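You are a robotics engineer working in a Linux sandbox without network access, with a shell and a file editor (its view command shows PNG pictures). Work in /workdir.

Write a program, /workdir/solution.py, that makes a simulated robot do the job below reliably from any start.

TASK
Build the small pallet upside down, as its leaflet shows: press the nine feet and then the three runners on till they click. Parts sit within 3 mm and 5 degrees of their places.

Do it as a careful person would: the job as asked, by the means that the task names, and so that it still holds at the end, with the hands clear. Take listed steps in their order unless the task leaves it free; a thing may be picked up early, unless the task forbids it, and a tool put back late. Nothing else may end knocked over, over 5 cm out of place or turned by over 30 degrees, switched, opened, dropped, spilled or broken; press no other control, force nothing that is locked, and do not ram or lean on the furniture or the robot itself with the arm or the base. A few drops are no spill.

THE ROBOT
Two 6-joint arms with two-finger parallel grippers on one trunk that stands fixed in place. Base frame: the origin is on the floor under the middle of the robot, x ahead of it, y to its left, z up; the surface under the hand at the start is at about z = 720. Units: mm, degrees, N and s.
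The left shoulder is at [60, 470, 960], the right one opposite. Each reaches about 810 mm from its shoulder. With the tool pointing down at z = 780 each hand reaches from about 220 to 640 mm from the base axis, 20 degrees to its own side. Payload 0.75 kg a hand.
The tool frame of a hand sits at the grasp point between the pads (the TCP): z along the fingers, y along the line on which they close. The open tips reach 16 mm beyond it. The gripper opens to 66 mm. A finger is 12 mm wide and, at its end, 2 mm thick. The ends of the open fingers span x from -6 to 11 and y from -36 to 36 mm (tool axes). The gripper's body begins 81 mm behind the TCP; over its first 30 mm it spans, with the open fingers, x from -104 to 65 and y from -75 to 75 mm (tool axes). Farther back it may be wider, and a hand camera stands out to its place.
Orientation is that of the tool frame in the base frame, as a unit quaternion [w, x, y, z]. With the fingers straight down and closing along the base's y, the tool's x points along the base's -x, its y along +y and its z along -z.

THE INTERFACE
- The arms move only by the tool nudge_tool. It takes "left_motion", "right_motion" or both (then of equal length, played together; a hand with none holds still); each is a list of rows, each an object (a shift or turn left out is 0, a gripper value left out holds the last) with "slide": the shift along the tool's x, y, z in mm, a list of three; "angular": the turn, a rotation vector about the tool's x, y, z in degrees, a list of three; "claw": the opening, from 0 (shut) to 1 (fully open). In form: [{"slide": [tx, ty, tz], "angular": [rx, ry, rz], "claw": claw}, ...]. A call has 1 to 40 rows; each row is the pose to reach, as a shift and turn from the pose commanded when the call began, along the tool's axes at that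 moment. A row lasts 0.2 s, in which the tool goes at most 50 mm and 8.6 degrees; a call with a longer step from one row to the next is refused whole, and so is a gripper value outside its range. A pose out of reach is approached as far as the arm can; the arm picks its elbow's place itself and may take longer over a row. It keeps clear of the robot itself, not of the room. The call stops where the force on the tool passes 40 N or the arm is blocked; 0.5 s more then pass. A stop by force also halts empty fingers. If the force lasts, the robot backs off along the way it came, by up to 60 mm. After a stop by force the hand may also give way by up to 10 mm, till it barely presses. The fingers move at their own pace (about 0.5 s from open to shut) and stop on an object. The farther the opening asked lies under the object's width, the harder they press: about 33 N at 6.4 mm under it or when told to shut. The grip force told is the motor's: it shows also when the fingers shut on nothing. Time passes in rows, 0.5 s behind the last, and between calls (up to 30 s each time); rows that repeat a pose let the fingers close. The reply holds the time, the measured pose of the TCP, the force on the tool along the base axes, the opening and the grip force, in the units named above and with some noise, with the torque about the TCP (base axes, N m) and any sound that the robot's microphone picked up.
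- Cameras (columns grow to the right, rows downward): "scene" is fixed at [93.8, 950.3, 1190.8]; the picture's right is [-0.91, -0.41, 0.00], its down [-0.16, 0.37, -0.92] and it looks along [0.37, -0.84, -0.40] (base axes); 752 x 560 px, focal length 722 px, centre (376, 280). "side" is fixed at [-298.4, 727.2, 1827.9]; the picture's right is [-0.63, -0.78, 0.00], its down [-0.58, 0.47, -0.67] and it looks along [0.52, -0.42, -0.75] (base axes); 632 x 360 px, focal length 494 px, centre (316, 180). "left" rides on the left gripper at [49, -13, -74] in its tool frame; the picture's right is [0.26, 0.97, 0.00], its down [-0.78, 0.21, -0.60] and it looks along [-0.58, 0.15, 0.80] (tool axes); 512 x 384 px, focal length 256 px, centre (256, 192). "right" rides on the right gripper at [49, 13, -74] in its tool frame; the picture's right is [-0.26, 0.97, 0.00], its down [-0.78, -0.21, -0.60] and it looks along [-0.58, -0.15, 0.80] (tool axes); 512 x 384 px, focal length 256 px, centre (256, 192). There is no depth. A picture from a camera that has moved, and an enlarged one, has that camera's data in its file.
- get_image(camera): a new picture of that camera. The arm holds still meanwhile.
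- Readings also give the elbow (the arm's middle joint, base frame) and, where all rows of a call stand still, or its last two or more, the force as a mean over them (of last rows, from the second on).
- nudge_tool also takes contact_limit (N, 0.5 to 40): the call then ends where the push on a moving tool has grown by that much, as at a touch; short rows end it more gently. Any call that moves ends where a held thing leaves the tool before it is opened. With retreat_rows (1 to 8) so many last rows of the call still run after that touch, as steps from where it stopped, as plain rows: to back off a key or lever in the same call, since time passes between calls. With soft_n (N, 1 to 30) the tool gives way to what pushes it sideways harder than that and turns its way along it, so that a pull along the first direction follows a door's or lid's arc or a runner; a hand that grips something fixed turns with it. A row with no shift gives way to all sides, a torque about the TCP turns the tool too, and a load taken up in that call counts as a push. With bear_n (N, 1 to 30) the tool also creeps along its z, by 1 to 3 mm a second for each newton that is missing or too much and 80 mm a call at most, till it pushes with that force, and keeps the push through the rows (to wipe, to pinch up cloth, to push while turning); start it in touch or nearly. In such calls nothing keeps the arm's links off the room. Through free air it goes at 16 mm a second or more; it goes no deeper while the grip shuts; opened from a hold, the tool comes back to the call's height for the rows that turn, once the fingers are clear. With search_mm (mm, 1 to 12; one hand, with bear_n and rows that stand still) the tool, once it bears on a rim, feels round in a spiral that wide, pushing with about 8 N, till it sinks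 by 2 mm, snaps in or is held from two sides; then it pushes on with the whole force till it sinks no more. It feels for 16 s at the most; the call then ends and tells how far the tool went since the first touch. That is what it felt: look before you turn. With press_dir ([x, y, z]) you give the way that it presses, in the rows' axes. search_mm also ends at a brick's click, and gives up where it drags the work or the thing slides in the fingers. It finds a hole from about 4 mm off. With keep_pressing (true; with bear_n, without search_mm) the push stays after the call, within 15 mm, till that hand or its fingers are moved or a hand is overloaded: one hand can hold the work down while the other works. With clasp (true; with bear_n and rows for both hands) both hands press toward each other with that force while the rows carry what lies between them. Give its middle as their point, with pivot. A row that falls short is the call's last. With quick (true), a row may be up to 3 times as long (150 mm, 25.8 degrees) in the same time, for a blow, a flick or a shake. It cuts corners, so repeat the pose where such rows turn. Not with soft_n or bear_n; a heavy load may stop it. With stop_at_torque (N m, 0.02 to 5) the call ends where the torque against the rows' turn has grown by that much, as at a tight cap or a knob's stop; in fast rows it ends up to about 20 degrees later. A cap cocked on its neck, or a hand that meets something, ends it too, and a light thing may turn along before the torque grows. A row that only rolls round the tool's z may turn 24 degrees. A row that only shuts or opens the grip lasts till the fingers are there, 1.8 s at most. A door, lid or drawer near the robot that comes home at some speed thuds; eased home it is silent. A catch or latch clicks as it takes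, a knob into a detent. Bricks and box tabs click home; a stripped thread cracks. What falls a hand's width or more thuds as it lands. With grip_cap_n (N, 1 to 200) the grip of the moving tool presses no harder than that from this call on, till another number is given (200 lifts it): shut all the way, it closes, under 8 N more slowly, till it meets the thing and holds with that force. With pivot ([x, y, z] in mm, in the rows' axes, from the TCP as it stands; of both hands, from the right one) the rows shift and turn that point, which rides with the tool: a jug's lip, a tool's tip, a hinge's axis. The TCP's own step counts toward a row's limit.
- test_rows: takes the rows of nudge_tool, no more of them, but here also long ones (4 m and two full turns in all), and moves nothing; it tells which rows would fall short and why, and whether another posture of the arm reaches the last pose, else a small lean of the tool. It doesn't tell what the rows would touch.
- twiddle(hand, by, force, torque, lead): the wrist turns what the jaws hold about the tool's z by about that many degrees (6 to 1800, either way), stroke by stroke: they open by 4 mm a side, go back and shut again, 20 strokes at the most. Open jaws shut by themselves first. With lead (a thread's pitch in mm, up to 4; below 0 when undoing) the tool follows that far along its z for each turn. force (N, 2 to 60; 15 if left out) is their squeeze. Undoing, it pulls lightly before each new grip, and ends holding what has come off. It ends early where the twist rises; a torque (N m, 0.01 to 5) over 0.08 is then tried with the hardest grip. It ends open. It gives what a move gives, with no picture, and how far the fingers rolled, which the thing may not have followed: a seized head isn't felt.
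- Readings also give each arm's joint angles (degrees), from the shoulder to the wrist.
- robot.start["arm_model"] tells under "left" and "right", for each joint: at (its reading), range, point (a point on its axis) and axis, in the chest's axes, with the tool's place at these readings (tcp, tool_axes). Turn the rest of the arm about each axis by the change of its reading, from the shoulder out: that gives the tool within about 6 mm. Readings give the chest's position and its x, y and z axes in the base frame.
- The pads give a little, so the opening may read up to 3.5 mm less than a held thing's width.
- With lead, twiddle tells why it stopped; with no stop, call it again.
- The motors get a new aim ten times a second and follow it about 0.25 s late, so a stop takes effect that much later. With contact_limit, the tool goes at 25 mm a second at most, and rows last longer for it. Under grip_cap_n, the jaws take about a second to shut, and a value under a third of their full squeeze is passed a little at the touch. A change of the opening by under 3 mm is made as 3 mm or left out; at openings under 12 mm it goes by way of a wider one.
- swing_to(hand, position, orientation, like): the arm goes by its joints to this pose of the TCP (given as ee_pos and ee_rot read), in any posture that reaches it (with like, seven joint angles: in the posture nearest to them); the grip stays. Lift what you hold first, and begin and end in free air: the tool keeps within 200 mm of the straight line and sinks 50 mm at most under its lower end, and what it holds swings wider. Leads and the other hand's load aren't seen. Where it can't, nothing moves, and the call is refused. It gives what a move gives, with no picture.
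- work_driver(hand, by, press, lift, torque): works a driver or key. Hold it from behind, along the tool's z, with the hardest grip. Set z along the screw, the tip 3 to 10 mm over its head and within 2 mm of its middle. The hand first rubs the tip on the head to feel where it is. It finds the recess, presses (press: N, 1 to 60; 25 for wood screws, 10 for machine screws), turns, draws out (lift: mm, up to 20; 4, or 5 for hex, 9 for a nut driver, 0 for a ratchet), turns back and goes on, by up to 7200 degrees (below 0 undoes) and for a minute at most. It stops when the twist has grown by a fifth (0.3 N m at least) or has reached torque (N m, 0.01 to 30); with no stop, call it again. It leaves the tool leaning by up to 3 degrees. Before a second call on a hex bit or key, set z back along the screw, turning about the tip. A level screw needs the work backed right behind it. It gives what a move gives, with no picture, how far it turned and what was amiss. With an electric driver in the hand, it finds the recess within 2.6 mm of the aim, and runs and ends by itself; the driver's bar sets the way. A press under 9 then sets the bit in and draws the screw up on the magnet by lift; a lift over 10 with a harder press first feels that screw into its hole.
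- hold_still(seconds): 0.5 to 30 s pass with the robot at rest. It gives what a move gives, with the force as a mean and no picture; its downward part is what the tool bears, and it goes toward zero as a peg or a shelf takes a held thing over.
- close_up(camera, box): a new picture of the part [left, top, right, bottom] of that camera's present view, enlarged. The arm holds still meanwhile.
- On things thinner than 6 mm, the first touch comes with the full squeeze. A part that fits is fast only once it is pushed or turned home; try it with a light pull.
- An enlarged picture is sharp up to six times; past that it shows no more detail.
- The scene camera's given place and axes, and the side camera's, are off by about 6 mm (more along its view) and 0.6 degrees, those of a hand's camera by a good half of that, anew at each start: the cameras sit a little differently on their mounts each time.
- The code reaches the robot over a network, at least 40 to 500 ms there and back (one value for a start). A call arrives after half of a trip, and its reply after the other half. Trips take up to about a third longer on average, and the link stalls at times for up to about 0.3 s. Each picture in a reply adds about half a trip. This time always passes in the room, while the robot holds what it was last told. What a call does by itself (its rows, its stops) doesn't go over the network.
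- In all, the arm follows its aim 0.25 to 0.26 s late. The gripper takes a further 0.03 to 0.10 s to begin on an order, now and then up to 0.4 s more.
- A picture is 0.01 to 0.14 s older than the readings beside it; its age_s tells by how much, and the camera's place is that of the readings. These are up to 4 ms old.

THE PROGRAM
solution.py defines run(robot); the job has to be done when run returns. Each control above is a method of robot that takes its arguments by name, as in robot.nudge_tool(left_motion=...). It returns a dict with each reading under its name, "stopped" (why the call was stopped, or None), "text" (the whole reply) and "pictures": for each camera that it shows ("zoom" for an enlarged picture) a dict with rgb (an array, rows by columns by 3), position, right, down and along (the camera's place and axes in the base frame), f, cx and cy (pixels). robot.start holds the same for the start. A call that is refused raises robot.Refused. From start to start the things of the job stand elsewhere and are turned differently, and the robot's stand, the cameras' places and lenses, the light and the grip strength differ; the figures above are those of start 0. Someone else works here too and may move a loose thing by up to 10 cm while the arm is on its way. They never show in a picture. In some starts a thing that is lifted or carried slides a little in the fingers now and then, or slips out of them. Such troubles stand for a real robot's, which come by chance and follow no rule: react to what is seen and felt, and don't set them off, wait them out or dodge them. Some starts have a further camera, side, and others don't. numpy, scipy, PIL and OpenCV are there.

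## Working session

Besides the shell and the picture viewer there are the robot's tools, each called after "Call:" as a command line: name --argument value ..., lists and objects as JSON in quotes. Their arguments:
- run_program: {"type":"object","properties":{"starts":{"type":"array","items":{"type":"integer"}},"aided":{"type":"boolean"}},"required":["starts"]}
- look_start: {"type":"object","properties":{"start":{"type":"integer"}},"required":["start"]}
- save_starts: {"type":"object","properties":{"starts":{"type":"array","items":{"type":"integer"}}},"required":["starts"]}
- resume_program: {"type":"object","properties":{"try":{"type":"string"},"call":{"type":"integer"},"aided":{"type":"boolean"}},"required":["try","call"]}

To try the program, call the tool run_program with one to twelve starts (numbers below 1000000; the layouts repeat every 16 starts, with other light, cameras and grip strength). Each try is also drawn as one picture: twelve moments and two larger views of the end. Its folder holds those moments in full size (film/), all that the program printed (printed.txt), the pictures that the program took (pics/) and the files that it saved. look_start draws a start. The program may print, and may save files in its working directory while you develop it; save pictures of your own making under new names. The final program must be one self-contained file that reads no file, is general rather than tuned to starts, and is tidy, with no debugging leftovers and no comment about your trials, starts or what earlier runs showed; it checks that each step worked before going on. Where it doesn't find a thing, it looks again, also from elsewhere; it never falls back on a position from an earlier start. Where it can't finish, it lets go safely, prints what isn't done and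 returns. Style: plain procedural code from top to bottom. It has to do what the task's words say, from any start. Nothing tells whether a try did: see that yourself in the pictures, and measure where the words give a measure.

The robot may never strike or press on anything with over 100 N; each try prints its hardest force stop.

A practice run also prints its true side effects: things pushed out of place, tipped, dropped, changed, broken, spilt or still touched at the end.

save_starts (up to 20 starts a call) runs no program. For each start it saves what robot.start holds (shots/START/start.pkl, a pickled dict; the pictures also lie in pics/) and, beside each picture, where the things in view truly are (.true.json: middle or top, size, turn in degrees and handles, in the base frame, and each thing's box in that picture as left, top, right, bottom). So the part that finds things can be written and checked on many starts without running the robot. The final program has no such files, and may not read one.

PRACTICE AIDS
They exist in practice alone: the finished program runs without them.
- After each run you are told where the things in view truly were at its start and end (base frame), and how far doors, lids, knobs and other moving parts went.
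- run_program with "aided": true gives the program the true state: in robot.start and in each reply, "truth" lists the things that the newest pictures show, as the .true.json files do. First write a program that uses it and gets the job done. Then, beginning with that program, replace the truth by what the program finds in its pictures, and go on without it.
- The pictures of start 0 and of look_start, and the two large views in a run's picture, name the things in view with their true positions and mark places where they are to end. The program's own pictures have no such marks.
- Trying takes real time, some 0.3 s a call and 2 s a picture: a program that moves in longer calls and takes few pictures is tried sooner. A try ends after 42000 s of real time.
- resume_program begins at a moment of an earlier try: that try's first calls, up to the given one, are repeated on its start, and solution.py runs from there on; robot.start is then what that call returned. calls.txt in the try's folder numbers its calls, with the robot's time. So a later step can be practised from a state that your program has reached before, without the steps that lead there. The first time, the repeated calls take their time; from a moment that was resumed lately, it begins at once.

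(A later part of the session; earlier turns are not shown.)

```bash
cd /workdir && cat src/core.py | sed -n 1,340p
```

```text
"""Builds the small pallet upside down: nine feet into the deck, then three runners onto the feet.

The arms are calibrated on the deck's ribs and rings. Each part is found in the hand cameras' pictures, gripped,
lined up over its seat and pressed till it clicks. Lengths are in mm and angles in degrees.
"""
import cv2
import numpy as np
from scipy.optimize import least_squares
from scipy.spatial.transform import Rotation

SIDE = {"left": 1, "right": -1}
UP = np.array([0.0, 0.0, 1.0])
TABLE_Z = 720.0
TRAY_Z = 724.0
CARRY_Z = 885.0
CLEAR_Z = 838.0
WORK_AREA_MIDDLE = (450.0, 50.0)

UPPER_ARM = np.array([59.55, 0.0, 300.0])
FOREARM = 300.0
HAND_LENGTH = 199.7
JOINT_LOW = np.array([-175.0, -104.0, 2.0, -175.0, -105.0, -175.0])
JOINT_HIGH = np.array([175.0, 70.0, 178.0, 175.0, 126.0, 175.0])
JOINT_STIFFNESS = np.array([100.0, 265.0, 260.0, 100.0, 300.0, 100.0])
JOINT_SAG = np.array([0.0, -0.6, 0.1, 0.0, -0.3, 0.0])

DECK_Z = 746.0
RIB_Z = 742.0
ROW_X = 118.4
COLUMN_Y = 168.0
RING_RADIUS = 25.6
RIBS_X = (-79.2, -39.1, 39.1, 79.2)
RIBS_Y = (-126.0, -84.0, -42.0, 42.0, 84.0, 126.0)
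FOOT_SEAT_Z = 766.0
RUNNER_SEAT_Z = 812.0
SOCKETS = [(x, y) for x in (ROW_X, 0.0, -ROW_X) for y in (-COLUMN_Y, 0.0, COLUMN_Y)]

# Calibration of an arm: joint offsets (6), camera shift (3) and turn (3), base shift (3) and lean (2), elbow sag.
CALIBRATION_SPREAD = np.array([1.5, 1.0, 1.0, 3, 3, 3, 3, 3, 3, 0.4, 0.4, 0.4, 4, 4, 12, 0.4, 0.4, 0.4])

# Costs of a planned move.
FEASIBLE = 150.0
IMPOSSIBLE = 1e4

world = {}
arms = {}


class Trouble(Exception):
    """The job can't go on."""


class Mishap(Exception):
    """A step went wrong and can be tried again after a new look."""


# ---------------------------------------------------------------- geometry

def turn(vector):
    """Rotation matrix of a rotation vector in degrees."""
    return cv2.Rodrigues(np.radians(np.asarray(vector, float)))[0]


def turn_of(matrix):
    return np.degrees(Rotation.from_matrix(matrix).as_rotvec())


def about_y(degrees):
    c, s = np.cos(np.radians(degrees)), np.sin(np.radians(degrees))
    return np.array([[c, 0, s], [0, 1, 0], [-s, 0, c]])


def about_z(degrees):
    c, s = np.cos(np.radians(degrees)), np.sin(np.radians(degrees))
    return np.array([[c, -s, 0], [s, c, 0], [0, 0, 1]])


def unit(vector):
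    return vector / np.maximum(np.linalg.norm(vector, axis=-1, keepdims=True), 1e-9)


def wrap(degrees, period=360.0):
    return (degrees + period / 2) % period - period / 2


def heading(vector):
    return np.degrees(np.arctan2(vector[1], vector[0]))


def pointing(yaw, tilt):
    """Tool axes with the fingers down, leaning by tilt toward the compass direction yaw."""
    return about_z(yaw) @ about_y(180.0 - tilt)


# ---------------------------------------------------------------- kinematics

def shoulder(hand):
    return np.array([60.0, 470.0 * SIDE[hand], 960.0])


def chain(hand, q):
    """Nominal tool place, tool axes and Jacobian (mm and degrees per degree) at joint angles q."""
    sign = -SIDE[hand]
    base = shoulder(hand)
    upper = about_z(sign * q[0]) @ about_y(q[1])
    elbow = base + upper @ UPPER_ARM
    fore = upper @ about_y(q[2])
    wrist = elbow + FOREARM * fore[:, 2]
    pitched = fore @ about_z(sign * q[3]) @ about_y(q[4])
    axes = pitched @ about_z(sign * q[5])
    place = wrist + HAND_LENGTH * axes[:, 2]
    spin = np.array([sign * UP, upper[:, 1], upper[:, 1], sign * fore[:, 2], pitched[:, 1], sign * axes[:, 2]])
    lever = place - np.array([base, base, elbow, wrist, wrist, wrist])
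    return place, axes, np.vstack([np.radians(np.cross(spin, lever)).T, spin.T])


def true_tool(hand, q, calibration=None):
    """Where the tool truly is when the joints read q."""
    c = arms[hand]["calibration"] if calibration is None else calibration
    angles = q + c[:6]
    angles[2] += c[17] * np.sin(np.radians(q[1] + q[2]))
    place, axes, jacobian = chain(hand, angles)
    lean = turn([c[15], c[16], 0.0])
    return shoulder(hand) + c[12:15] + lean @ (place - shoulder(hand)), lean @ axes, jacobian


def true_camera(hand, q, calibration=None):
    c = arms[hand]["calibration"] if calibration is None else calibration
    place, axes, _ = true_tool(hand, q, c)
    return place + axes @ (arms[hand]["camera_place"] + c[6:9]), axes @ turn(c[9:12]) @ arms[hand]["camera_axes"]


def solve_joints(hand, q, place, axes):
    """Joint readings near q at which the tool truly has a pose."""
    weight = np.array([1, 1, 1, 3.0, 3.0, 3.0])
    q = np.array(q, float)
    for _ in range(40):
        p, a, jacobian = true_tool(hand, q)
        miss = np.r_[place - p, turn_of(axes @ a.T)] * weight
        jacobian = jacobian * weight[:, None]
        step = np.linalg.solve(jacobian.T @ jacobian + 0.02 * np.eye(6), jacobian.T @ miss)
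        q += step * min(1.0, 15.0 / max(np.abs(step).max(), 1e-9))
        q[2] = max(q[2], 14.0)
        if np.abs(miss).max() < 0.03 or np.abs(step).max() < 0.003:
            break
    return q


def joints_for(hand, place, axes):
    """Joint readings, with the wrist bent downward, that put the tool close to a pose."""
    c, sign = arms[hand]["calibration"], -SIDE[hand]
    lean = turn([c[15], c[16], 0.0])
    axes = lean.T @ axes
    wrist = lean.T @ (place - true_shoulder(hand)) - HAND_LENGTH * axes[:, 2]
    upper, crook = np.linalg.norm(UPPER_ARM), np.arctan2(UPPER_ARM[0], UPPER_ARM[2])
    bend = np.arccos(np.clip((wrist @ wrist - upper ** 2 - FOREARM ** 2) / (2 * upper * FOREARM), -1, 0.99))
    rise = np.arctan2(np.hypot(*wrist[:2]), wrist[2])
    rise -= np.arctan2(FOREARM * np.sin(bend), upper + FOREARM * np.cos(bend))
    local = (about_z(heading(wrist)) @ about_y(np.degrees(rise + bend))).T @ axes
    return np.array([sign * heading(wrist), np.degrees(rise - crook), np.degrees(bend + crook),
                     sign * heading(local[:, 2]), np.degrees(np.arccos(np.clip(local[2, 2], -1, 1))),
                     sign * heading(local[2] * [-1, 1, 1])]) - c[:6]


def true_shoulder(hand):
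    return shoulder(hand) + arms[hand]["calibration"][12:15]


def bearing(hand, place):
    """The compass direction in which a place lies from a hand's shoulder."""
    return heading(place - true_shoulder(hand))


def reach_of(hand, place, axes):
    return np.linalg.norm(place - HAND_LENGTH * axes[:, 2] - true_shoulder(hand))


def within_reach(hand, place, axes, limit=580.0):
    """The place, drawn toward the shoulder if the wrist could not get there."""
    toward = unit((true_shoulder(hand) - place + HAND_LENGTH * axes[:, 2]) * [1, 1, 0])
    return place + toward * max(0.0, reach_of(hand, place, axes) - limit)


def joints_of(hand, reply):
    """Joint readings, refined by the finer reading of the tool's pose."""
    q = np.delete(np.array(reply[hand + "_joint angles"], float), 2)
    w, x, y, z = reply[hand + "_ee_rot"]
    place, axes, jacobian = chain(hand, q)
    miss = np.r_[reply[hand + "_ee_pos"] - place, turn_of(Rotation.from_quat([x, y, z, w]).as_matrix() @ axes.T)]
    weight = np.array([1 / 0.1] * 3 + [1 / 0.06] * 3)
    jacobian = jacobian * weight[:, None]
    return q + np.linalg.solve(jacobian.T @ jacobian + np.eye(6) / 0.04 ** 2, jacobian.T @ (miss * weight))


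def note(reply):
    for hand, arm in arms.items():
        if hand + "_joint angles" in reply:
            arm["q"] = joints_of(hand, reply)
            arm["width"] = reply[hand + "_grip_width"]
    world["snaps"] += sum("snap" in line or "click" in line for line in reply["text"].splitlines() if "heard" in line)
    return reply


def tool(hand):
    return true_tool(hand, arms[hand]["q"])[:2]


def camera_axes_of(picture):
    u, _, vt = np.linalg.svd(np.array([picture["right"], picture["down"], picture["along"]], float).T)
    return u @ vt


def set_up(robot):
    world.clear()
    arms.clear()
    world.update(deck=np.r_[WORK_AREA_MIDDLE, 0.0], snaps=0, surveys=0)
    world.update(loose=[], fitted=[], bench=[], rack=[], failed=[])
    for hand in SIDE:
        q = joints_of(hand, robot.start)
        place, axes, _ = chain(hand, q)
        picture = robot.start["pictures"][hand]
        arms[hand] = {"q": q, "aim": (place, axes), "width": robot.start[hand + "_grip_width"], "load": None,
                      "calibration": np.zeros(len(CALIBRATION_SPREAD)),
                      "lead": np.zeros(6), "bias": JOINT_SAG,
                      "camera_place": axes.T @ (np.array(picture["position"]) - place),
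                      "camera_axes": axes.T @ camera_axes_of(picture)}


# ---------------------------------------------------------------- pictures

def view_of(picture, place, axes):
    rgb = picture["rgb"].astype(np.float32)
    return {"rgb": rgb, "place": place, "axes": axes, "f": picture["f"],
            "centre": np.array([picture["cx"] - 0.5, picture["cy"] - 0.5])}


def project(view, points):
    """Pixels and depths of points."""
    local = (np.asarray(points, float) - view["place"]) @ view["axes"]
    depth = local[..., 2]
    pixels = view["f"] * local[..., :2] / np.maximum(depth, 1.0)[..., None] + view["centre"]
    return np.where(depth[..., None] > 1.0, pixels, -1e4), depth


def sample(image, pixels):
    pixels = np.clip(pixels, -1e4, 1e4).astype(np.float32)
    return cv2.remap(image, pixels[..., 0], pixels[..., 1], cv2.INTER_LINEAR)


def plane_grid(centre, half_x, half_y, z, step):
    x, y = np.meshgrid(np.arange(-half_x, half_x + step / 2, step), np.arange(-half_y, half_y + step / 2, step),
                       indexing="ij")
    return np.stack([x + centre[0], y + centre[1], np.full_like(x, z)], -1)


def blue_layers(view):
    """Brightness of a view and its mask of deck-blue pixels."""
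    if "blue" not in view:
        rgb = cv2.GaussianBlur(view["rgb"], (0, 0), 0.6)
        view["blue"] = view["free"] * (rgb[..., 2] - 1.15 * np.maximum(rgb[..., 0], rgb[..., 1]) > 6)
        view["deck_light"] = 0.5 * (rgb[..., 1] + rgb[..., 2])
    return view["deck_light"], view["blue"]


# ---------------------------------------------------------------- the deck

def on_deck(deck, x, y, z):
    """World place of a point given in the deck's axes; deck is (x, y, yaw)."""
    return about_z(deck[2]) @ np.array([x, y, z], float) + [deck[0], deck[1], 0.0]


def in_deck(points):
    return (points - np.r_[world["deck"][:2], 0.0]) @ about_z(world["deck"][2])


def floor_under(points):
    """The height of what a loose part rests on there."""
    local = np.abs(in_deck(points))
    return np.where((local[..., 0] < 152) & (local[..., 1] < 202), RIB_Z, TABLE_Z + 2)


def deck_marks():
    """Points and normals on the rings' outer edges and along the ribs' middles, and which of them are ribs."""
    rows = []
    for x, y in SOCKETS:
        for a in np.radians(np.arange(0, 360, 10)):
            rows.append([x + RING_RADIUS * np.cos(a), y + RING_RADIUS * np.sin(a), DECK_Z, np.cos(a), np.sin(a), 0, 0])
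    for x in RIBS_X:
        rows += [[x, y, RIB_Z, 1, 0, 0, 1] for y in np.arange(-189, 190, 6.0) if np.abs(y - np.array(RIBS_Y)).min() > 5]
    for y in RIBS_Y:
        rows += [[x, y, RIB_Z, 0, 1, 0, 1] for x in np.arange(-138, 139, 6.0) if np.abs(x - np.array(RIBS_X)).min() > 5]
    rows = np.array(rows, float)
    return rows[:, :3], rows[:, 3:6], rows[:, 6] > 0


DECK_MARKS = deck_marks()


def peaks(response, offsets):
    """Place and height of the highest peak in each row; the height is 0 where a row has none."""
    inner = response[:, 1:-1]
    crest = np.where((inner >= response[:, :-2]) & (inner >= response[:, 2:]), inner, 0.0)
    best = crest.argmax(1) + 1
    k = np.arange(len(response))
    a, b, c = response[k, best - 1], response[k, best], response[k, best + 1]
    shift = np.clip(0.5 * (a - c) / np.minimum(a - 2 * b + c, -1e-6), -1, 1)
    return offsets[best] + shift * (offsets[1] - offsets[0]), crest.max(1)


def hidden_by(feet, eye, points):
    """Which of the points lie behind one of these feet as seen from eye."""
    hidden = np.zeros(len(points), bool)
    rays, distances = unit(points - eye), np.linalg.norm(points - eye, axis=1)
    for foot in feet:
        for height in (0, 10, 20, 28):
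            toward = foot["place"] + height * foot["axes"][:, 2] - eye
            hidden |= (np.linalg.norm(np.cross(rays, toward), axis=1) < 22) & (rays @ toward < distances)
    return hidden


def fit_camera_to_deck(view, deck, reaches, spread, feet):
    """Moves a view's camera until the deck's ribs and rings match; spread is its doubt in mm and degrees."""
    light, blue = blue_layers(view)
    blue = cv2.erode(blue, np.ones((3, 3), np.uint8))
    points, normals, is_rib = DECK_MARKS
    points = points @ about_z(deck[2]).T + [deck[0], deck[1], 0.0]
    normals = normals @ about_z(deck[2]).T
    moved = dict(view)
    prior = np.diag(np.repeat([spread[0], spread[1]], 3) ** -2.0)
    for reach in reaches:
        pixels, depth = project(moved, points)
        along = unit(project(moved, points + np.cross(UP, normals))[0] - pixels)
        across = np.stack([along[:, 1], -along[:, 0]], 1)
        scale = (across * (project(moved, points + normals)[0] - pixels)).sum(1)
        across *= np.sign(scale)[:, None]
        scale = np.maximum(np.abs(scale), 1e-3)
        offsets = np.linspace(-reach, reach, 25)
        line = pixels[:, None] + across[:, None] * (offsets * scale[:, None])[..., None]
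        gap = np.where(is_rib, np.maximum(2.4 * scale, 1.6), np.maximum(0.5 * scale, 1.0))
        side = (across * gap[:, None])[:, None]
```

```bash
cd /workdir && cat src/core.py | sed -n 340,660p
```

```text
        side = (across * gap[:, None])[:, None]
        before, middle, after = sample(light, line - side), sample(light, line), sample(light, line + side)
        offset, height = peaks(np.where(is_rib[:, None], middle - 0.5 * (before + after), before - after), offsets)
        seen = (depth > 20) & (scale > 0.2) & (sample(blue, line).min(1) > 0.5)
        seen &= ~hidden_by(feet, moved["place"], points)
        found = seen & (height > 4)
        target = pixels + across * (offset * scale)[:, None]
        for _ in range(3):
            local = (points - moved["place"]) @ moved["axes"]
            z = np.maximum(local[:, 2:], 1.0)
            miss = ((target - project(moved, points)[0]) * across).sum(1)
            pull = moved["f"] / z * np.c_[across, -(across * local[:, :2]).sum(1, keepdims=True) / z] @ moved["axes"].T
            jacobian = -np.c_[pull, np.radians(np.cross(points - moved["place"], pull))]
            weight = found / (1 + (miss / (0.2 * reach * scale + 0.1)) ** 2) / (0.6 ** 2 + (0.5 * scale) ** 2)
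            weight *= np.where(is_rib, 1.0, 0.5)
            information = jacobian.T @ (jacobian * weight[:, None])
            so_far = np.r_[moved["place"] - view["place"], turn_of(moved["axes"] @ view["axes"].T)]
            step = np.linalg.solve(information + prior, jacobian.T @ (weight * miss) - prior @ so_far)
            moved["place"] = moved["place"] + step[:3]
            moved["axes"] = turn(step[3:]) @ moved["axes"]
    good = found & (np.abs(miss) < 0.5 + 0.6 * scale)
    moved.update(information=information, matches=int(good.sum()), share=good.sum() / max(seen.sum(), 1),
                 ring_matches=int((good & ~is_rib).sum()))
    return moved


def deck_pattern(step):
    grid = plane_grid((0, 0), 165, 215, 0, step / 3)
    x, y = grid[..., 0], grid[..., 1]
    inside = (np.abs(x) < 150) & (np.abs(y) < 200)
    top = np.zeros_like(inside)
    for sx, sy in SOCKETS:
        top |= np.abs(np.hypot(x - sx, y - sy) - 21) < 4.5
    for rib in RIBS_X:
        top |= inside & (np.abs(x - rib) < 1.5)
    for rib in RIBS_Y:
        top |= inside & (np.abs(y - rib) < 1.5)
    top = cv2.GaussianBlur(top.astype(np.float32), (0, 0), 3.0)[::3, ::3]
    return (top - cv2.GaussianBlur(top, (0, 0), 8 / step)) * inside[::3, ::3], inside[::3, ::3].astype(np.float32)


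def search_deck(view, around, span, yaws, scales):
    """Likely poses (x, y, yaw, scale) of the deck in a view, the best first."""
    step = 3.0
    light, blue = blue_layers(view)
    pattern, inside = deck_pattern(step)
    footprint = np.where(inside > 0, 1.0, -3.0).astype(np.float32)
    grid = plane_grid((0, 0), 165 + span, 215 + span, 0, step)
    found = []
    for yaw in yaws:
        for scale in scales:
            pixels = project(view, scale * grid @ about_z(yaw).T + [around[0], around[1], RIB_Z + 1])[0]
            mask, flat = sample(blue, pixels), np.log(sample(light, pixels) + 15)
            mean = cv2.GaussianBlur(flat * mask, (0, 0), 8 / step) / (cv2.GaussianBlur(mask, (0, 0), 8 / step) + 1e-3)
            score = cv2.matchTemplate((flat - mean) * mask, pattern, cv2.TM_CCORR)
            score += 0.02 * cv2.matchTemplate(mask, footprint, cv2.TM_CCORR)
            _, value, _, (j, i) = cv2.minMaxLoc(score)
            middle = scale * about_z(yaw) @ [i * step - span, j * step - span, 0]
            found.append((value, (around[0] + middle[0], around[1] + middle[1], yaw, scale)))
    return [pose for _, pose in sorted(found, reverse=True)]


def is_good_fit(fit):
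    return fit["matches"] >= 120 and fit["share"] > 0.6 and (fit["ring_matches"] >= 20 or len(world["fitted"]) > 2)


def locate_from_deck(view, span, yaw_span):
    """The pose of a poorly known camera in the deck's own frame, or None."""
    fits, deck = [], world["deck"]
    yaws = deck[2] + np.arange(-yaw_span, yaw_span + 1, 2)
    for x, y, yaw, scale in search_deck(view, deck, span, yaws, (0.94, 1.0, 1.06))[:3]:
        back = about_z(-yaw)
        guess = dict(view, axes=back @ view["axes"], place=back @ (view["place"] - [x, y, RIB_Z]) / scale + RIB_Z * UP)
        fit = fit_camera_to_deck(guess, np.zeros(3), (9, 9, 6, 6, 4, 2.5, 2), (30, 8),
                                 [seat for seat in world["fitted"] if seat["shape"] is FOOT])
        fits.append(fit)
        if is_good_fit(fit) and fit["share"] > 0.75:
            break
    best = max(fits, key=lambda fit: fit["matches"])
    return best if is_good_fit(best) else None


# ---------------------------------------------------------------- motion

def send(robot, hand, poses, claw=None):
    """Plays commanded poses (in the readings' frame) as rows, splitting steps that are too long."""
    arm, path = arms[hand], []
    place, axes = arm["aim"]
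    for p, a in poses:
        swing = turn_of(a @ axes.T)
        pieces = int(max(np.linalg.norm(p - place) / 48, np.linalg.norm(swing) / 8.3)) + 1
        path += [(place + (p - place) * i / pieces, turn(swing * i / pieces) @ axes) for i in range(1, pieces + 1)]
        place, axes = p, a
    for first in range(0, len(path), 40):
        place, axes = arm["aim"]
        rows = [{"slide": (axes.T @ (p - place)).tolist(), "angular": turn_of(axes.T @ a).tolist()}
                for p, a in path[first:first + 40]]
        if claw is not None:
            for row in rows:
                row["claw"] = float(claw)
        reply = note(robot.nudge_tool(**{hand + "_motion": rows}))
        arm["aim"] = path[first:first + 40][-1]
        if reply["stopped"]:
            arm["aim"] = chain(hand, arm["q"])[:2]
            break
        if "out of reach" in reply["text"]:
            renew_aim(hand)
            reply = dict(reply, stopped="out of reach")
            break
    if arm["load"] and (arm["width"] < 20 or "left the tool" in reply["text"]):
        arm["load"] = None
        raise Mishap("a part slipped from the " + hand + " hand")
    return reply


def command_for(hand, q):
    """The joint command that brings the joints to q against their sag and friction."""
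    radius = np.linalg.norm((chain(hand, q)[0] - shoulder(hand))[:2])
    return q + arms[hand]["bias"] + arms[hand]["lead"] * [0.18, 0.45 + 0.0012 * radius, 0.35, 0.25, 0.3, 0.25]


def renew_aim(hand):
    """Reckons the commanded pose anew from where the arm rests."""
    arm = arms[hand]
    arm["bias"] = JOINT_SAG
    arm["aim"] = chain(hand, command_for(hand, arm["q"]))[:2]


def leave_joint_ends(robot, hand):
    """Lifts the hand a little by its shoulder and takes all joints off their ends."""
    q = arms[hand]["q"]
    free = np.clip(q - [0, 4, 0, 0, 0, 0], JOINT_LOW + 7, JOINT_HIGH - 7)
    send(robot, hand, [chain(hand, command_for(hand, q + share * (free - q)))[:2] for share in np.arange(1, 9) / 8])


def follow(robot, hand, waypoints, claw=None, pace=30.0, learn=True):
    """Leads the joints through waypoints, with the commands ahead of them by the joints' friction."""
    arm = arms[hand]
    waypoints = np.array([arm["q"]] + list(waypoints))
    poses = [chain(hand, q)[:2] for q in waypoints]
    lengths = [max(np.linalg.norm(b[0] - a[0]) / pace, np.linalg.norm(turn_of(b[1] @ a[1].T)) / 5.0, 1e-6)
               for a, b in zip(poses, poses[1:])]
    marks = np.r_[0, np.cumsum(lengths)]
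    count = int(np.ceil(marks[-1])) + 1
    stations = marks[-1] * (0.5 - 0.5 * np.cos(np.pi * np.arange(1, count + 1) / count))
    last, aims = waypoints[0], []
    for s in stations:
        q = np.array([np.interp(s, marks, joint) for joint in waypoints.T])
        arm["lead"] = np.clip(arm["lead"] + (q - last) / 0.2, -1, 1)
        aims.append(chain(hand, command_for(hand, q))[:2])
        last = q
    stopped = send(robot, hand, aims, claw)["stopped"]
    if stopped == "out of reach":
        leave_joint_ends(robot, hand)
    if stopped:
        raise Mishap("the " + hand + " arm was stopped on its way")
    if np.linalg.norm(chain(hand, arm["q"])[0] - poses[-1][0]) > 40:
        renew_aim(hand)
        raise Mishap("the " + hand + " arm didn't get to its aim")
    if learn:
        jacobian = chain(hand, last)[2] * np.array([1, 1, 1, 3.0, 3.0, 3.0])[:, None]
        felt = jacobian.T @ jacobian
        miss = np.linalg.solve(felt + 0.3 * np.eye(6), felt @ (last - arm["q"]))
        arm["bias"] = np.clip(arm["bias"] + 0.6 * np.clip(miss, -1.5, 1.5), -4, 4)


def joint_path(hand, q, targets):
    """Joint waypoints from q on that take the true tool along straight lines through the target poses."""
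    place, axes, _ = true_tool(hand, q)
    waypoints = []
    for goal_place, goal_axes in targets:
        swing = turn_of(goal_axes @ axes.T)
        pieces = int(max(np.linalg.norm(goal_place - place) / 25, np.linalg.norm(swing) / 15)) + 1
        for i in range(1, pieces + 1):
            q = solve_joints(hand, q, place + (goal_place - place) * i / pieces, turn(swing * i / pieces) @ axes)
            waypoints.append(q)
        place, axes = goal_place, goal_axes
    return waypoints


def move(robot, hand, place, axes, pace=30.0, learn=True):
    follow(robot, hand, joint_path(hand, arms[hand]["q"], [(place, axes)]), None, pace, learn)


def settle(robot, hand, place, axes, tolerance):
    """Moves slowly to a nearby pose, and once or twice more if the arm comes to rest beside it."""
    bias = arms[hand]["bias"]
    for _ in range(3):
        move(robot, hand, place, axes, 15.0)
        miss = np.linalg.norm((tool(hand)[0] - place) * [1, 1, 0.6])
        if miss < tolerance or miss > 12:
            break
    if miss > tolerance + 3.5:
        arms[hand]["bias"] = bias
        raise Mishap("something is in the way of the " + hand + " hand")


def overhead(hand, place, axes):
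    return within_reach(hand, np.r_[place[:2], max(place[2], CARRY_Z)], axes, 588.0)


def hand_points(width):
    """Points in the tool's axes: on the fingers, on the rail and the cameras behind them, and on their way in."""
    fingers = [[x * (6.5 + 0.29 * back), side * (width / 2 + outer * (3 + 0.42 * back)), 16 - back]
               for back in range(0, 73, 12) for x in (-1, 0, 1) for outer in (0, 1) for side in (-1, 1)]
    rail = [[x, y, -81] for x in (-25, 25) for y in range(-75, 76, 25)]
    cameras = [[x, y, z] for x, z in ((45, -62), (65, -72), (65, -90), (-60, -111), (-104, -111)) for y in (-25, 0, 25)]
    return np.vstack([fingers] + [np.array(rail + cameras) - back * UP for back in (0, 25, 50)])


def travel(robot, hand, place, axes, claw=None):
    """Goes up, across with the wrist's joints turning evenly and all that it carries kept high, and down to a pose."""
    load, carried = arms[hand]["load"], hand_points(66)
    if load:
        carried = np.vstack([carried, np.vstack(load["shape"]) @ load["axes"].T + load["place"]])
    here, attitude = tool(hand)
    here, there = overhead(hand, here, attitude), overhead(hand, place, axes)
    waypoints = joint_path(hand, arms[hand]["q"], [(here, attitude)])
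    first, last = waypoints[-1], solve_joints(hand, joints_for(hand, there, axes), there, axes)
    pieces = int(max(np.linalg.norm(there - here) / 30, np.abs(last - first).max() / 6)) + 1
    for share in np.arange(1, pieces + 1) / pieces:
        q = first + share * (last - first)
        for _ in range(8):
            p, a, jacobian = true_tool(hand, q)
            jacobian, target = jacobian[:3, :3], here + share * (there - here)
            target[2] = max(target[2], CLEAR_Z - (carried @ a[2]).min())
            q[:3] += np.linalg.solve(jacobian.T @ jacobian + 0.5 * np.eye(3), jacobian.T @ (target - p))
            q[2] = max(q[2], 25.0)
        waypoints.append(q)
    follow(robot, hand, waypoints + joint_path(hand, last, [(place, axes)]), claw)
    if np.linalg.norm(tool(hand)[0] - place) > 18 or np.abs(arms[hand]["bias"] - JOINT_SAG).max() > 2.5:
        renew_aim(hand)
        move(robot, hand, place, axes)


def set_claw(robot, hand, claw):
    send(robot, hand, [arms[hand]["aim"]] * 3, claw)


def look(robot, hand):
    """A view from a hand's camera at rest, with its calibrated pose."""
    arm = arms[hand]
    weight = np.array([1 / 0.1] * 3 + [1 / 0.02] * 3)
    for _ in range(3):
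        picture = robot.get_image(camera=hand)["pictures"][hand]
        axes = camera_axes_of(picture) @ arm["camera_axes"].T
        place = np.array(picture["position"]) - axes @ arm["camera_place"]
        p, a, jacobian = chain(hand, arm["q"])
        jacobian = jacobian * weight[:, None]
        miss = np.r_[place - p, turn_of(axes @ a.T)] * weight
        arm["q"] = arm["q"] + np.linalg.solve(jacobian.T @ jacobian + np.eye(6) / 0.5 ** 2, jacobian.T @ miss)
        if np.abs(miss).max() < 15:
            break
    view = view_of(picture, *true_camera(hand, arm["q"]))
    view.update(q=arm["q"].copy(), tool=tool(hand), width=arm["width"])
    return layers(view)


def park(robot, hand):
    rest = np.array([300.0, 400.0 * SIDE[hand], 990.0])
    if np.linalg.norm(tool(hand)[0] - rest) > 50:
        travel(robot, hand, rest, pointing(-15.0 * SIDE[hand], 0))


# ---------------------------------------------------------------- calibration

def fit_calibration(hand, fits, deck_is_known):
    """Fits an arm's calibration, and the deck's pose if unknown, to camera poses; gives each pose's miss in mm."""
    roots = [np.linalg.cholesky(np.linalg.inv(np.linalg.inv(fit["information"] + 1e-4 * np.eye(6))
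                                              + np.diag([0.25] * 3 + [0.05] * 3) ** 2)).T for fit in fits]
    spread = np.r_[CALIBRATION_SPREAD, 200.0, 200.0, 20.0]
    if deck_is_known:
        spread[[0, 12, 13, 18, 19, 20]] = 3.0, 30.0, 30.0, 0.01, 0.01, 0.001

    def misses(c):
        deck = world["deck"] + c[18:]
        back = about_z(-deck[2])
        poses = [true_camera(hand, fit["q"], c) for fit in fits]
        return np.array([np.r_[fit["place"] - back @ (p - [deck[0], deck[1], 0.0]), turn_of(fit["axes"] @ a.T @ back.T)]
                         for fit, (p, a) in zip(fits, poses)])

    def residuals(c):
        return np.r_[np.concatenate([root @ miss for root, miss in zip(roots, misses(c))]), c / spread]

    c = least_squares(residuals, np.r_[arms[hand]["calibration"], 0.0, 0.0, 0.0], x_scale=spread).x
    lengths = np.linalg.norm(misses(c) * [1, 1, 1, 4, 4, 4], axis=1)
    arms[hand]["calibration"] = c[:18]
    world["deck"] = world["deck"] + c[18:]
    return lengths


# Per pose: place from the deck's middle (y toward the hand's side), height, yaw off the arm's line, tilt, roll.
CALIBRATION_POSES = [(-150, 130, 940, 0, -12, 0), (-60, 230, 860, -20, 5, -45), (-40, 90, 840, 15, 25, 0),
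                     (-170, 30, 850, 25, 10, 55), (-130, 60, 900, -30, 20, 15), (-40, 20, 900, 0, 15, -75),
                     (-190, 230, 850, -10, 0, 0), (30, 200, 880, -10, 15, -70), (-110, 110, 830, 10, -10, 20)]


def calibrate(robot, hand, deck_is_known):
    """Finds an arm's reading errors, and the deck, from several views of the deck."""
    side = SIDE[hand]
    for _ in range(3):
        fits = []
        arms[hand]["calibration"] = np.zeros(len(CALIBRATION_SPREAD))
        for dx, dy, z, yaw, tilt, roll in CALIBRATION_POSES:
            place = np.array([world["deck"][0] + dx, world["deck"][1] + side * dy, z if fits else 950.0])
            axes = pointing(bearing(hand, place) + side * yaw, tilt) @ about_z(-side * roll)
            try:
                move(robot, hand, within_reach(hand, place, axes), axes)
            except Mishap as mishap:
                print("looking from where the hand is:", mishap)
            view = look(robot, hand)
            fit = locate_from_deck(view, 50, 6) if fits else locate_from_deck(view, 170, 16)
            if fit is None:
                continue
            fits.append(fit)
            misses = fit_calibration(hand, fits, deck_is_known)
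            if misses.max() > 6:
                break
        if len(fits) >= 7 and misses.max() < 3:
            return
    raise Trouble("the " + hand + " hand's camera doesn't find the deck")
```

```bash
cd /workdir && cat src/see.py
```

```text
# ---------------------------------------------------------------- shapes in pictures

def circle(radius, z, count=28):
    angles = np.linspace(0, 2 * np.pi, count, endpoint=False)
    return np.stack([radius * np.cos(angles), radius * np.sin(angles), np.full(count, z)], 1)


def stadium(radius, z):
    ends = circle(radius, z, 40)
    sides = [[x, y, z] for x in np.arange(-110.0, 111.0, 10.0) for y in (-radius, radius)]
    return np.vstack([ends + np.outer(np.sign(ends[:, 0] + 1e-6), [120.0, 0, 0]), sides])


# A shape is a list of convex pieces. A foot's origin is its middle, a runner's the middle of its top.
FOOT = [np.vstack([circle(12.5, -32), circle(15, -29.5), circle(15, -20)]),
        np.vstack([circle(24.5, -20), circle(24.5, -17.5), circle(22, -10.5)]),
        np.vstack([circle(22, -10.5), circle(21, 18), circle(21, 31), circle(20, 32)])]
FOOT_TOP = [circle(21, 32)]
FOOT_HOLE = [circle(15.3, 29.8)]
RUNNER = [np.vstack([stadium(24, 0), stadium(24, -14)])]
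RUNNER_PEGS = [np.vstack([circle(12.5, -26), circle(15, -23.5), circle(15, -14)]) + [x, 0, 0]
               for x in (-ROW_X, 0, ROW_X)]
PEGS_UP = np.diag([1.0, -1.0, -1.0])

# How well a shape's edges must show for a match, and how far they are sought in each round of a fit.
FOOT_SCORE = 0.55
RUNNER_SCORE = 0.5
SURE_SCORE = 0.62
WIDE_REACHES = (12, 10, 8, 6, 4, 3, 2, 1.5)
FINE_REACHES = (2.5, 2, 1.5, 1, 1)


def finger_points(width):
    """Corners of the two fingers in the tool's axes."""
    corners = np.array([[x * half, y, z] for x in (-1, 1) for half, y, z in
                        ((6.5, 0, 16), (6.5, 3, 16), (26, 1, -50), (26, 30, -50), (26, 1, -62), (26, 34, -62))])
    return [(corners + [0, width / 2, 0]) * [1, side, 1] for side in (-1, 1)]


def blank_out(free, view, points, margin):
    """Clears the mask free where a convex body shows in a view, and over a margin in pixels."""
    pixels, depth = project(view, points)
    if depth.min() > 1:
        hull = cv2.convexHull(np.round(pixels).astype(np.int32))
        cv2.fillConvexPoly(free, hull, 0)
        cv2.polylines(free, [hull], True, 0, 2 * margin)


def layers(view):
    """A view's darkness and yellowness, and the mask of what the fingers don't hide."""
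    if "dark" not in view:
        rgb = cv2.GaussianBlur(view["rgb"], (0, 0), 0.7)
        bluish = np.maximum(cv2.GaussianBlur(rgb[..., 2] - 1.15 * rgb[..., 0], (0, 0), 0.8) - 3, 0)
        view["dark"] = -np.log(rgb.mean(2) + 2 * bluish + 8)
        view["yellow"] = 4 * np.maximum(rgb[..., :2].min(2) - rgb[..., 2], 0) / (rgb.sum(2) + 200)
        view["free"] = np.zeros(rgb.shape[:2], np.float32)
        view["free"][3:-3, 3:-3] = 1
        place, axes = view["tool"]
        for finger in finger_points(view["width"]):
            blank_out(view["free"], view, finger @ axes.T + place, 5)
    return view


def without(view, feet):
    """A view in which these feet are masked out."""
    free = view["free"].copy()
    for foot in feet:
        for piece in FOOT:
            blank_out(free, view, piece @ foot["axes"].T + foot["place"], 1)
    return dict(view, free=free)


def outline(view, shape, place, axes, spacing=3.0):
    """Points about every few mm along a shape's outline in a view, and their outward normals in the picture."""
    rims = []
    for piece in shape:
        points = piece @ axes.T + place
        pixels, depth = project(view, points)
        if depth.min() < 12:
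            points, pixels = points[depth >= 12], pixels[depth >= 12]
        if len(points) < 8:
            return np.zeros((0, 3)), np.zeros((0, 2))
        order = cv2.convexHull(pixels.astype(np.float32), returnPoints=False)[:, 0]
        order = np.r_[order, order[0]]
        sides = unit(np.diff(pixels[order], axis=0))
        rims.append((points[order], pixels[order], np.stack([sides[:, 1], -sides[:, 0]], 1)))
    all_points, all_normals = [], []
    for k, (points, _, normals) in enumerate(rims):
        rays = unit(points[1:] + points[:-1] - 2 * view["place"])
        marks = np.r_[0, np.cumsum(np.linalg.norm(np.cross(np.diff(points, axis=0), rays), axis=1))]
        stations = np.arange(spacing / 2, marks[-1], spacing)
        side = np.searchsorted(marks, stations) - 1
        points = np.stack([np.interp(stations, marks, coordinate) for coordinate in points.T], 1)
        pixels, depth = project(view, points)
        outer = np.ones(len(points), bool)
        for _, corners, outward in rims[:k] + rims[k + 1:]:
            outer &= (pixels @ outward.T - (corners[:-1] * outward).sum(1)).max(1) > -0.1 * view["f"] / depth
        all_points.append(points[outer])
        all_normals.append(normals[side][outer])
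    return np.vstack(all_points), np.vstack(all_normals)


def edge_marks(view, shape, place, axes):
    """A shape's edges in a view, with signs: 1 where the layer is higher inside, -1 where lower, 0 where either."""
    points, normals = outline(view, shape, place, axes)
    marks = [(points, normals, np.ones(len(points)))]
    if shape is FOOT and unit(view["place"] - place - 32 * axes[:, 2]) @ axes[:, 2] > 0.2:
        lit = axes[2, 2] > 0.7
        marks[0][2][lit & ((points - place) @ axes[:, 2] > 30.5)] = 0
        in_the_open = lit and np.linalg.norm(view["place"] - place - 32 * axes[:, 2]) > 105
        for ring, sign in ((FOOT_HOLE, 1), (FOOT_TOP, -1))[:1 + int(in_the_open)]:
            points, normals = outline(view, ring, place, axes)
            outward = unit((points - place) @ axes[:, :2]) @ axes[:, :2].T
            shown = sign * (outward * unit(view["place"] - points)).sum(1) < -0.05
            marks.append((points[shown], normals[shown], np.full(shown.sum(), sign)))
    return [np.concatenate(column) for column in zip(*marks)]


def edge_steps(image, pixels, step, signs):
    rise = sample(image, pixels - step) - sample(image, pixels + step)
    return np.where(signs == 0, np.abs(rise) - 0.05, signs * rise)


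def layer_of(view, shape):
    return view["dark" if shape is FOOT else "yellow"]


def edge_scores(views, shape, place, axes, shifts, gap):
    """How well a shape's edges show in the views for each shift, from -1 to 1."""
    total, count = np.zeros(len(shifts)), np.zeros(len(shifts))
    for view in views:
        points, normals, signs = edge_marks(view, shape, place, axes)
        if len(points):
            pixels, depth = project(view, points + shifts[:, None])
            step = normals * np.maximum(gap * view["f"] / np.maximum(depth, 20), 1.2)[..., None]
            seen = sample(view["free"], pixels) > 0.99
            total += (seen * np.tanh(edge_steps(layer_of(view, shape), pixels, step, signs) / 0.15)).sum(1)
            count += seen.sum(1)
    return total / (count + 15)


def fit_shape(views, shape, place, axes, frame, spread, reaches):
    """The pose near the given one at which a shape's edges match the views; spread is its doubt along frame's axes."""
    frame = np.kron(np.eye(2), frame)
    prior = frame @ np.diag(np.array(spread, float) ** -2) @ frame.T
    first_place, first_axes = place, axes
    for reach in reaches:
        pulls, bodies, misses, heights = [], [], [], []
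        for view in views:
            points, normals, signs = edge_marks(view, shape, place, axes)
            if not len(points):
                continue
            pixels, depth = project(view, points)
            scale = (view["f"] / depth)[:, None]
            offsets = np.linspace(-reach, reach, 21)
            line = pixels[:, None] + normals[:, None] * (offsets * scale)[..., None]
            step = (normals * np.maximum(0.5 * scale, 1.0))[:, None]
            offset, height = peaks(edge_steps(layer_of(view, shape), line, step, signs[:, None]), offsets)
            found = (sample(view["free"], line).min(1) > 0.99) & (height > 0.04)
            local = (points - view["place"]) @ view["axes"]
            pull = np.c_[normals, -(normals * local[:, :2]).sum(1) / depth] @ view["axes"].T
            pulls.append(pull[found])
            bodies.append(points[found] - place)
            misses.append(offset[found])
            heights.append(height[found])
        if not pulls:
            break
        jacobian = np.c_[np.vstack(pulls), np.radians(np.cross(np.vstack(bodies), np.vstack(pulls)))]
        miss, strength = np.concatenate(misses), np.minimum(np.concatenate(heights) / 0.2, 1.0)
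        so_far = np.r_[place - first_place, turn_of(axes @ first_axes.T)]
        step = np.zeros(6)
        for _ in range(5):
            weight = strength / (1 + ((miss - jacobian @ step) / (0.25 * reach + 0.1)) ** 2)
            step = np.linalg.solve(jacobian.T @ (jacobian * weight[:, None]) + prior,
                                   jacobian.T @ (weight * miss) - prior @ so_far)
        place, axes = place + step[:3], turn(step[3:]) @ axes
    score = edge_scores(views, shape, place, axes, np.zeros((1, 3)), 1.0)
    return {"shape": shape, "place": place, "axes": axes, "score": score[0]}


def shifts_within(span, step):
    shifts = plane_grid((0, 0), span, span, 0.0, step).reshape(-1, 3)
    return shifts[np.linalg.norm(shifts, axis=1) <= span + 0.1]


# ---------------------------------------------------------------- finding feet

ANY_ATTITUDE = [about_z(yaw) @ about_y(tilt)
                for tilt, step in ((0, 360), (12, 30), (25, 30), (45, 20), (70, 20), (93, 15), (135, 30), (180, 360))
                for yaw in range(0, 360, step)]


def is_standing(foot):
    return foot["axes"][2, 2] > 0.95


def count_sure(parts):
    return sum(part["score"] > SURE_SCORE for part in parts)


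def refit_foot(views, foot, reaches=(3, 2, 1.5)):
    if foot["axes"][2, 2] > 0.998:
        return fit_shape(views, FOOT, foot["place"], np.eye(3), np.eye(3), (10, 10, 2, 0.01, 0.01, 0.01), reaches)
    lies_flat = abs(foot["axes"][2, 2]) < 0.2 and floor_under(foot["place"]) < RIB_Z
    frame, spread = about_z(heading(foot["axes"][:, 2])), (10, 10, 2, 0.01, 3 if lies_flat else 10, 10)
    if is_standing(foot):
        spread = (10, 10, 4, 8, 8, 0.01)
    return fit_shape(views, FOOT, foot["place"], foot["axes"], frame, spread, reaches)


def resting_at(spot, axes):
    """A foot in an attitude on what is under a spot; on the deck it sinks between the ribs."""
    floor, height = floor_under(spot), -(np.vstack(FOOT) @ axes[2]).min()
    sunk = 28 if 0.85 < axes[2, 2] < 0.998 else 23
    return {"place": np.r_[spot[:2], floor + (height + 1 if floor < RIB_Z else sunk)], "axes": axes}


def is_grey(views, place):
    """Whether the views show something dark and without colour at a place."""
    shares = []
    for view in views:
        pixels = project(view, place + shifts_within(10, 5)[None])[0]
        free = sample(view["free"], pixels) > 0.99
        rgb = sample(view["rgb"], pixels)[free]
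        if len(rgb):
            shares.append(np.mean(np.ptp(rgb, axis=1) < 12 + 0.35 * rgb.max(1)))
    return bool(shares) and np.median(shares) > 0.7


def doubt_of(foot):
    """What is taken off a match for an unlikely attitude, or one in which the foot's hollow needn't show."""
    rise = foot["axes"][2, 2]
    return 0.15 if rise < -0.9 else 0.08 if rise < -0.5 else 0.04 if 0.85 < rise < 0.998 else 0.0


def match_foot(views, guesses, span, taken=()):
    """The best match of a foot within span of one of these poses, which share a spot, and off the taken places."""
    shifts, tries, best_by_tilt = shifts_within(span, 3.0), [], {}
    for other in taken:
        shifts = shifts[np.linalg.norm((guesses[0]["place"] + shifts - other)[:, :2], axis=1) > 38]
    if not len(shifts):
        return dict(guesses[0], score=0.0)
    for guess in guesses:
        scores = edge_scores(views, FOOT, guess["place"], guess["axes"], shifts, 2.2)
        tries.append(dict(guess, place=guess["place"] + shifts[scores.argmax()], score=scores.max()))
    for foot in sorted(tries, key=lambda foot: -foot["score"]):
        best_by_tilt.setdefault(round(foot["axes"][2, 2], 2), []).append(foot)
    leaders = [foot for feet in best_by_tilt.values() for foot in feet[:1]]
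    followers = sorted([foot for feet in best_by_tilt.values() for foot in feet[1:]], key=lambda foot: -foot["score"])
    fits = [refit_foot(views, foot, (4, 3, 2, 1.5)) for foot in leaders + followers[:4]]
    best = max(fits, key=lambda fit: fit["score"] - doubt_of(fit))
    return best if is_grey(views, best["place"]) else dict(best, score=0.0)


def dark_spots(views, centre, half_x, half_y):
    """Places where the views agree on something dark and foot-sized, the plainest first."""
    step = 4.0
    grid = plane_grid(centre, half_x, half_y, 755.0, step)
    total, count = np.zeros(grid.shape[:2], np.float32), np.zeros(grid.shape[:2], np.float32)
    for view in views:
        pixels = project(view, grid)[0]
        free, dark = sample(view["free"], pixels), sample(view["dark"], pixels)
        near, wide = [cv2.GaussianBlur(np.dstack([free * dark, free]), (0, 0), blur / step) for blur in (10, 32)]
        steep = unit(view["place"] - grid)[..., 2].astype(np.float32)
        weight = np.maximum(near[..., 1] - 0.6, 0) * steep ** 4
        total += weight * np.minimum(near[..., 0] / (near[..., 1] + 1e-4) - wide[..., 0] / (wide[..., 1] + 1e-4), 0.5)
        count += weight
    strength = cv2.GaussianBlur(total / (count + 0.02), (0, 0), 1.0)
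    i, j = np.nonzero((strength >= cv2.dilate(strength, np.ones((7, 7), np.uint8))) & (strength > 0.08))
    return grid[i, j][np.argsort(-strength[i, j])][:40]


def find_feet(views, centre, half_x, half_y, seated, expected):
    """The loose feet that the views show in an area: first the upright ones beside the deck, then all others."""
    feet = []
    for attitudes, least in [([np.eye(3)], SURE_SCORE)] + 3 * [(ANY_ATTITUDE, FOOT_SCORE)]:
        rest, found, count = [without(view, seated + feet) for view in views], [], len(feet)
        for spot in dark_spots(rest, centre, half_x, half_y):
            patch = spot + shifts_within(30, 15)[None]
            near = [view for view in rest if sample(view["free"], project(view, patch)[0]).mean() > 0.3]
            if near and (attitudes is ANY_ATTITUDE or floor_under(spot) < RIB_Z):
                guesses = [resting_at(spot, axes) for axes in attitudes]
                found.append(match_foot(near, guesses, 30, [foot["place"] for foot in seated + feet]))
        for foot in sorted(found, key=lambda foot: -foot["score"]):
            apart = all(np.linalg.norm((foot["place"] - other["place"])[:2]) > 38 for other in feet)
            if apart and foot["score"] > least:
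                feet.append(foot)
        if attitudes is ANY_ATTITUDE and (len(feet) == count or count_sure(feet) >= expected):
            break
    return feet


# ---------------------------------------------------------------- finding runners

def slid_to_match(views, shape, runner):
    """A runner's place, moved along its length if it matches clearly better there."""
    slides = np.outer(np.arange(-110, 111, 2.0), runner["axes"][:, 0])
    scores = edge_scores(views, shape, runner["place"], runner["axes"], slides, 2.0) + 0.08 * ~slides.any(1)
    return runner["place"] + slides[scores.argmax()]


def refit_runner(views, runner, reaches=(6, 4, 3, 2, 1.5)):
    """Fits a runner at its expected height and slope, unless another matches clearly better."""
    axes, frame = runner["axes"], about_z(heading(runner["axes"][:, 0]))
    shape = RUNNER if axes[2, 2] > 0 else RUNNER + RUNNER_PEGS
    place = slid_to_match(views, shape, runner)
    kept, free = [fit_shape(views, shape, place, axes, frame, spread, reaches)
                  for spread in ((15, 15, 0.3, 0.1, 0.05, 5), (15, 15, 3, 1, 1, 5))]
    return dict(free if free["score"] > kept["score"] + 0.035 else kept, shape=RUNNER)


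def on_tray(spot, axes):
    """A runner in an attitude on its tray."""
    return {"place": np.r_[spot[:2], TRAY_Z - (np.vstack(RUNNER + RUNNER_PEGS) @ axes[2]).min()], "axes": axes}


def flipped(runner):
    """A runner whose board lies in the same place, with the pegs on its other face."""
    return dict(runner, place=runner["place"] - 14 * runner["axes"][:, 2], axes=runner["axes"] @ PEGS_UP)


def way_up(views, runner):
    """A runner that lies about level, with its pegs up if they show as bright tops within darker flanks, else down."""
    down, up = (runner, flipped(runner)) if runner["axes"][2, 2] > 0 else (flipped(runner), runner)
    rings, contrasts = np.array([circle(8, -26), circle(15, -20)]), []
    for view in views:
        for x in (-ROW_X, 0, ROW_X):
            pixels = project(view, (rings + [x, 0, 0]) @ up["axes"].T + up["place"])[0]
            if sample(view["free"], pixels).min() > 0.99 and sample(view["yellow"], pixels).min() > 0.2:
                top, flank = sample(view["dark"], pixels)
                contrasts.append(np.percentile(flank, 75) - np.median(top))
    if abs(runner["axes"][2, 2]) < 0.8 or len(contrasts) < 2:
        return runner
    if np.median(contrasts) < 0.1:
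        return down
    if up["axes"][2, 2] < -0.995 and up["place"][2] < TRAY_Z + 14:
        up = on_tray(up["place"], about_z(heading(up["axes"][:, 0])) @ PEGS_UP)
    return refit_runner(views, up)


def way_round(views, runner):
    """A runner that leans or lies on its side, with its pegs on the face where they match better."""
    shape, frame = RUNNER + RUNNER_PEGS, about_z(heading(runner["axes"][:, 0]))
    fits = [fit_shape(views, shape, slid_to_match(views, shape, pose), pose["axes"], frame, (8, 8, 3, 3, 1, 3),
                      (6, 4, 3, 2, 1.5)) for pose in (runner, flipped(runner))]
    return dict(max(fits, key=lambda fit: fit["score"]), shape=RUNNER)


def fit_rolled_runner(views, runner):
    """The best match of a runner that leans or lies on its side near a level one."""
    fits, frame = [], about_z(heading(runner["axes"][:, 0]))
    for roll in (-90, -50, -25, 25, 50, 90):
        axes = frame @ turn([roll, 0, 0])
        place = np.r_[runner["place"][:2], floor_under(runner["place"]) + 17 + 8 * abs(axes[2, 1])] + 9 * axes[:, 2]
        fits.append(fit_shape(views, RUNNER + RUNNER_PEGS, place, axes, frame, (15, 15, 8, 8, 2, 5), WIDE_REACHES))
    return way_round(views, max(fits, key=lambda fit: fit["score"]))


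def find_runners(views, centre, half_x, half_y):
    """All runners that the views show in an area."""
    step, found = 4.0, []
    cells = plane_grid((0, 0), 160, 160, 0.0, step)
    for height in (749.0, 770.0, 815.0):
        grid = plane_grid(centre, half_x, half_y, height, step)
        total, count = np.zeros(grid.shape[:2], np.float32), np.zeros(grid.shape[:2], np.float32)
        for view in views:
            pixels = project(view, grid)[0]
            weight = sample(view["free"], pixels) * unit(view["place"] - grid)[..., 2].astype(np.float32) ** 4
            total += weight * np.clip(sample(view["yellow"], pixels) / 0.4, 0, 1)
            count += weight
        yaws, maps = np.arange(-90, 90, 4), []
        for yaw in yaws:
            local = np.abs(cells @ about_z(yaw))
            beyond = np.hypot(np.maximum(local[..., 0] - 120, 0), local[..., 1]) - 24
            inside, border = beyond < 0, (beyond > 4) & (beyond < 16)
            pattern = (inside / inside.sum() - border / border.sum()).astype(np.float32)
            maps.append(cv2.filter2D(total / (count + 0.01), -1, pattern, borderType=cv2.BORDER_CONSTANT))
        best = np.max(maps, 0)
        for i, j in zip(*np.nonzero((best >= cv2.dilate(best, np.ones((11, 11), np.uint8))) & (best > 0.25))):
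            axes = about_z(yaws[np.argmax([scores[i, j] for scores in maps])])
            runner = fit_shape(views, RUNNER, grid[i, j], axes, axes, (30, 15, 15, 0.1, 3, 6), WIDE_REACHES)
            if runner["place"][2] < 760 and floor_under(runner["place"]) < RIB_Z:
                runner = refit_runner(views, on_tray(runner["place"], about_z(heading(runner["axes"][:, 0]))))
            if runner["score"] < 0.85:
                rolled = fit_rolled_runner(views, runner)
                runner = rolled if rolled["score"] > runner["score"] + 0.08 else runner
            found.append(way_up(views, runner))
    runners = []
    for runner in sorted(found, key=lambda runner: -runner["score"]):
        gaps = [np.cross(runner["place"] - other["place"], other["axes"][:, 0])[2] for other in runners]
        if runner["score"] > RUNNER_SCORE and all(abs(gap) > 35 for gap in gaps):
            runners.append(runner)
    return runners


# ---------------------------------------------------------------- looking while holding a part

def fit_load(view, load):
    """The pose in the tool's axes of a held part, which may have slid or turned a little or far between the pads."""
    grasp, frame = view["tool"]
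    shape, held_place, held_axes = load["shape"], grasp + frame @ load["place"], frame @ load["axes"]
    spread = (8, 2, 8, 2, 10, 2) if shape is FOOT else (1, 1.5, 1, 1, 8, 2)
    firm = np.minimum(spread, (2, 2, 2, 1, 0.5, 1))
    best = fit_shape([view], shape, held_place, held_axes, frame, firm, FINE_REACHES)
    for scale in (1, 3):
        if shape is FOOT:
            shifts = shifts_within(12 * scale, 1.5)[:, [0, 2, 1]]
            swings = [about_y(angle) for angle in range(-24 * scale, 24 * scale + 1, 4)]
        else:
            shifts = np.outer(np.arange(-11 - 3 * scale, 4 + 3 * scale), load["axes"][:, 2])
            swings = [about_y(angle) for angle in range(-12 * scale, 12 * scale + 1, 3)]
            if load["tries"] > 1:
                swings += [turn(side * angle * load["axes"][:, 0]) for angle in (8, 13, 18, 23) for side in (-1, 1)]
        fits = []
        for swing in swings:
            place, axes = grasp + frame @ swing @ load["place"], frame @ swing @ load["axes"]
            place = place + frame @ shifts[edge_scores([view], shape, place, axes, shifts @ frame.T, 1.0).argmax()]
            fits.append(fit_shape([view], shape, place, axes, frame, spread, FINE_REACHES))
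        slid = max(fits, key=lambda fit: fit["score"] - 0.005 / scale * np.linalg.norm(
            np.r_[fit["place"] - held_place, turn_of(fit["axes"] @ held_axes.T)]))
        if slid["score"] > best["score"] + 0.08:
            best = slid
        if best["score"] > SURE_SCORE:
            break
    return dict(best, place=frame.T @ (best["place"] - grasp), axes=frame.T @ best["axes"])


def follow_deck(view, x, y, parts):
    """Renews the deck's pose from a view, truest around its point (x, y); tells whether the deck seems in its place."""
    deck, feet = world["deck"], [part for part in parts if part["shape"] is FOOT]
    near = fit_camera_to_deck(view, deck, (4, 2.5, 2), (2, 0.4), feet)
    wide = fit_camera_to_deck(view, deck, (9, 9, 6, 4, 2.5, 2), (6, 0.7), feet)
    fit = wide if wide["matches"] > 1.2 * near["matches"] + 10 else near
    if fit["matches"] < 25 or fit["share"] < 0.68:
        return fit["share"] >= 0.55
    swing = view["axes"] @ fit["axes"].T
    seen = view["place"] + swing @ (on_deck(deck, x, y, DECK_Z) - fit["place"])
    yaw = deck[2] + turn_of(swing)[2]
    world["deck"] = np.r_[(seen - about_z(yaw) @ [x, y, 0.0])[:2], yaw]
    return True
```

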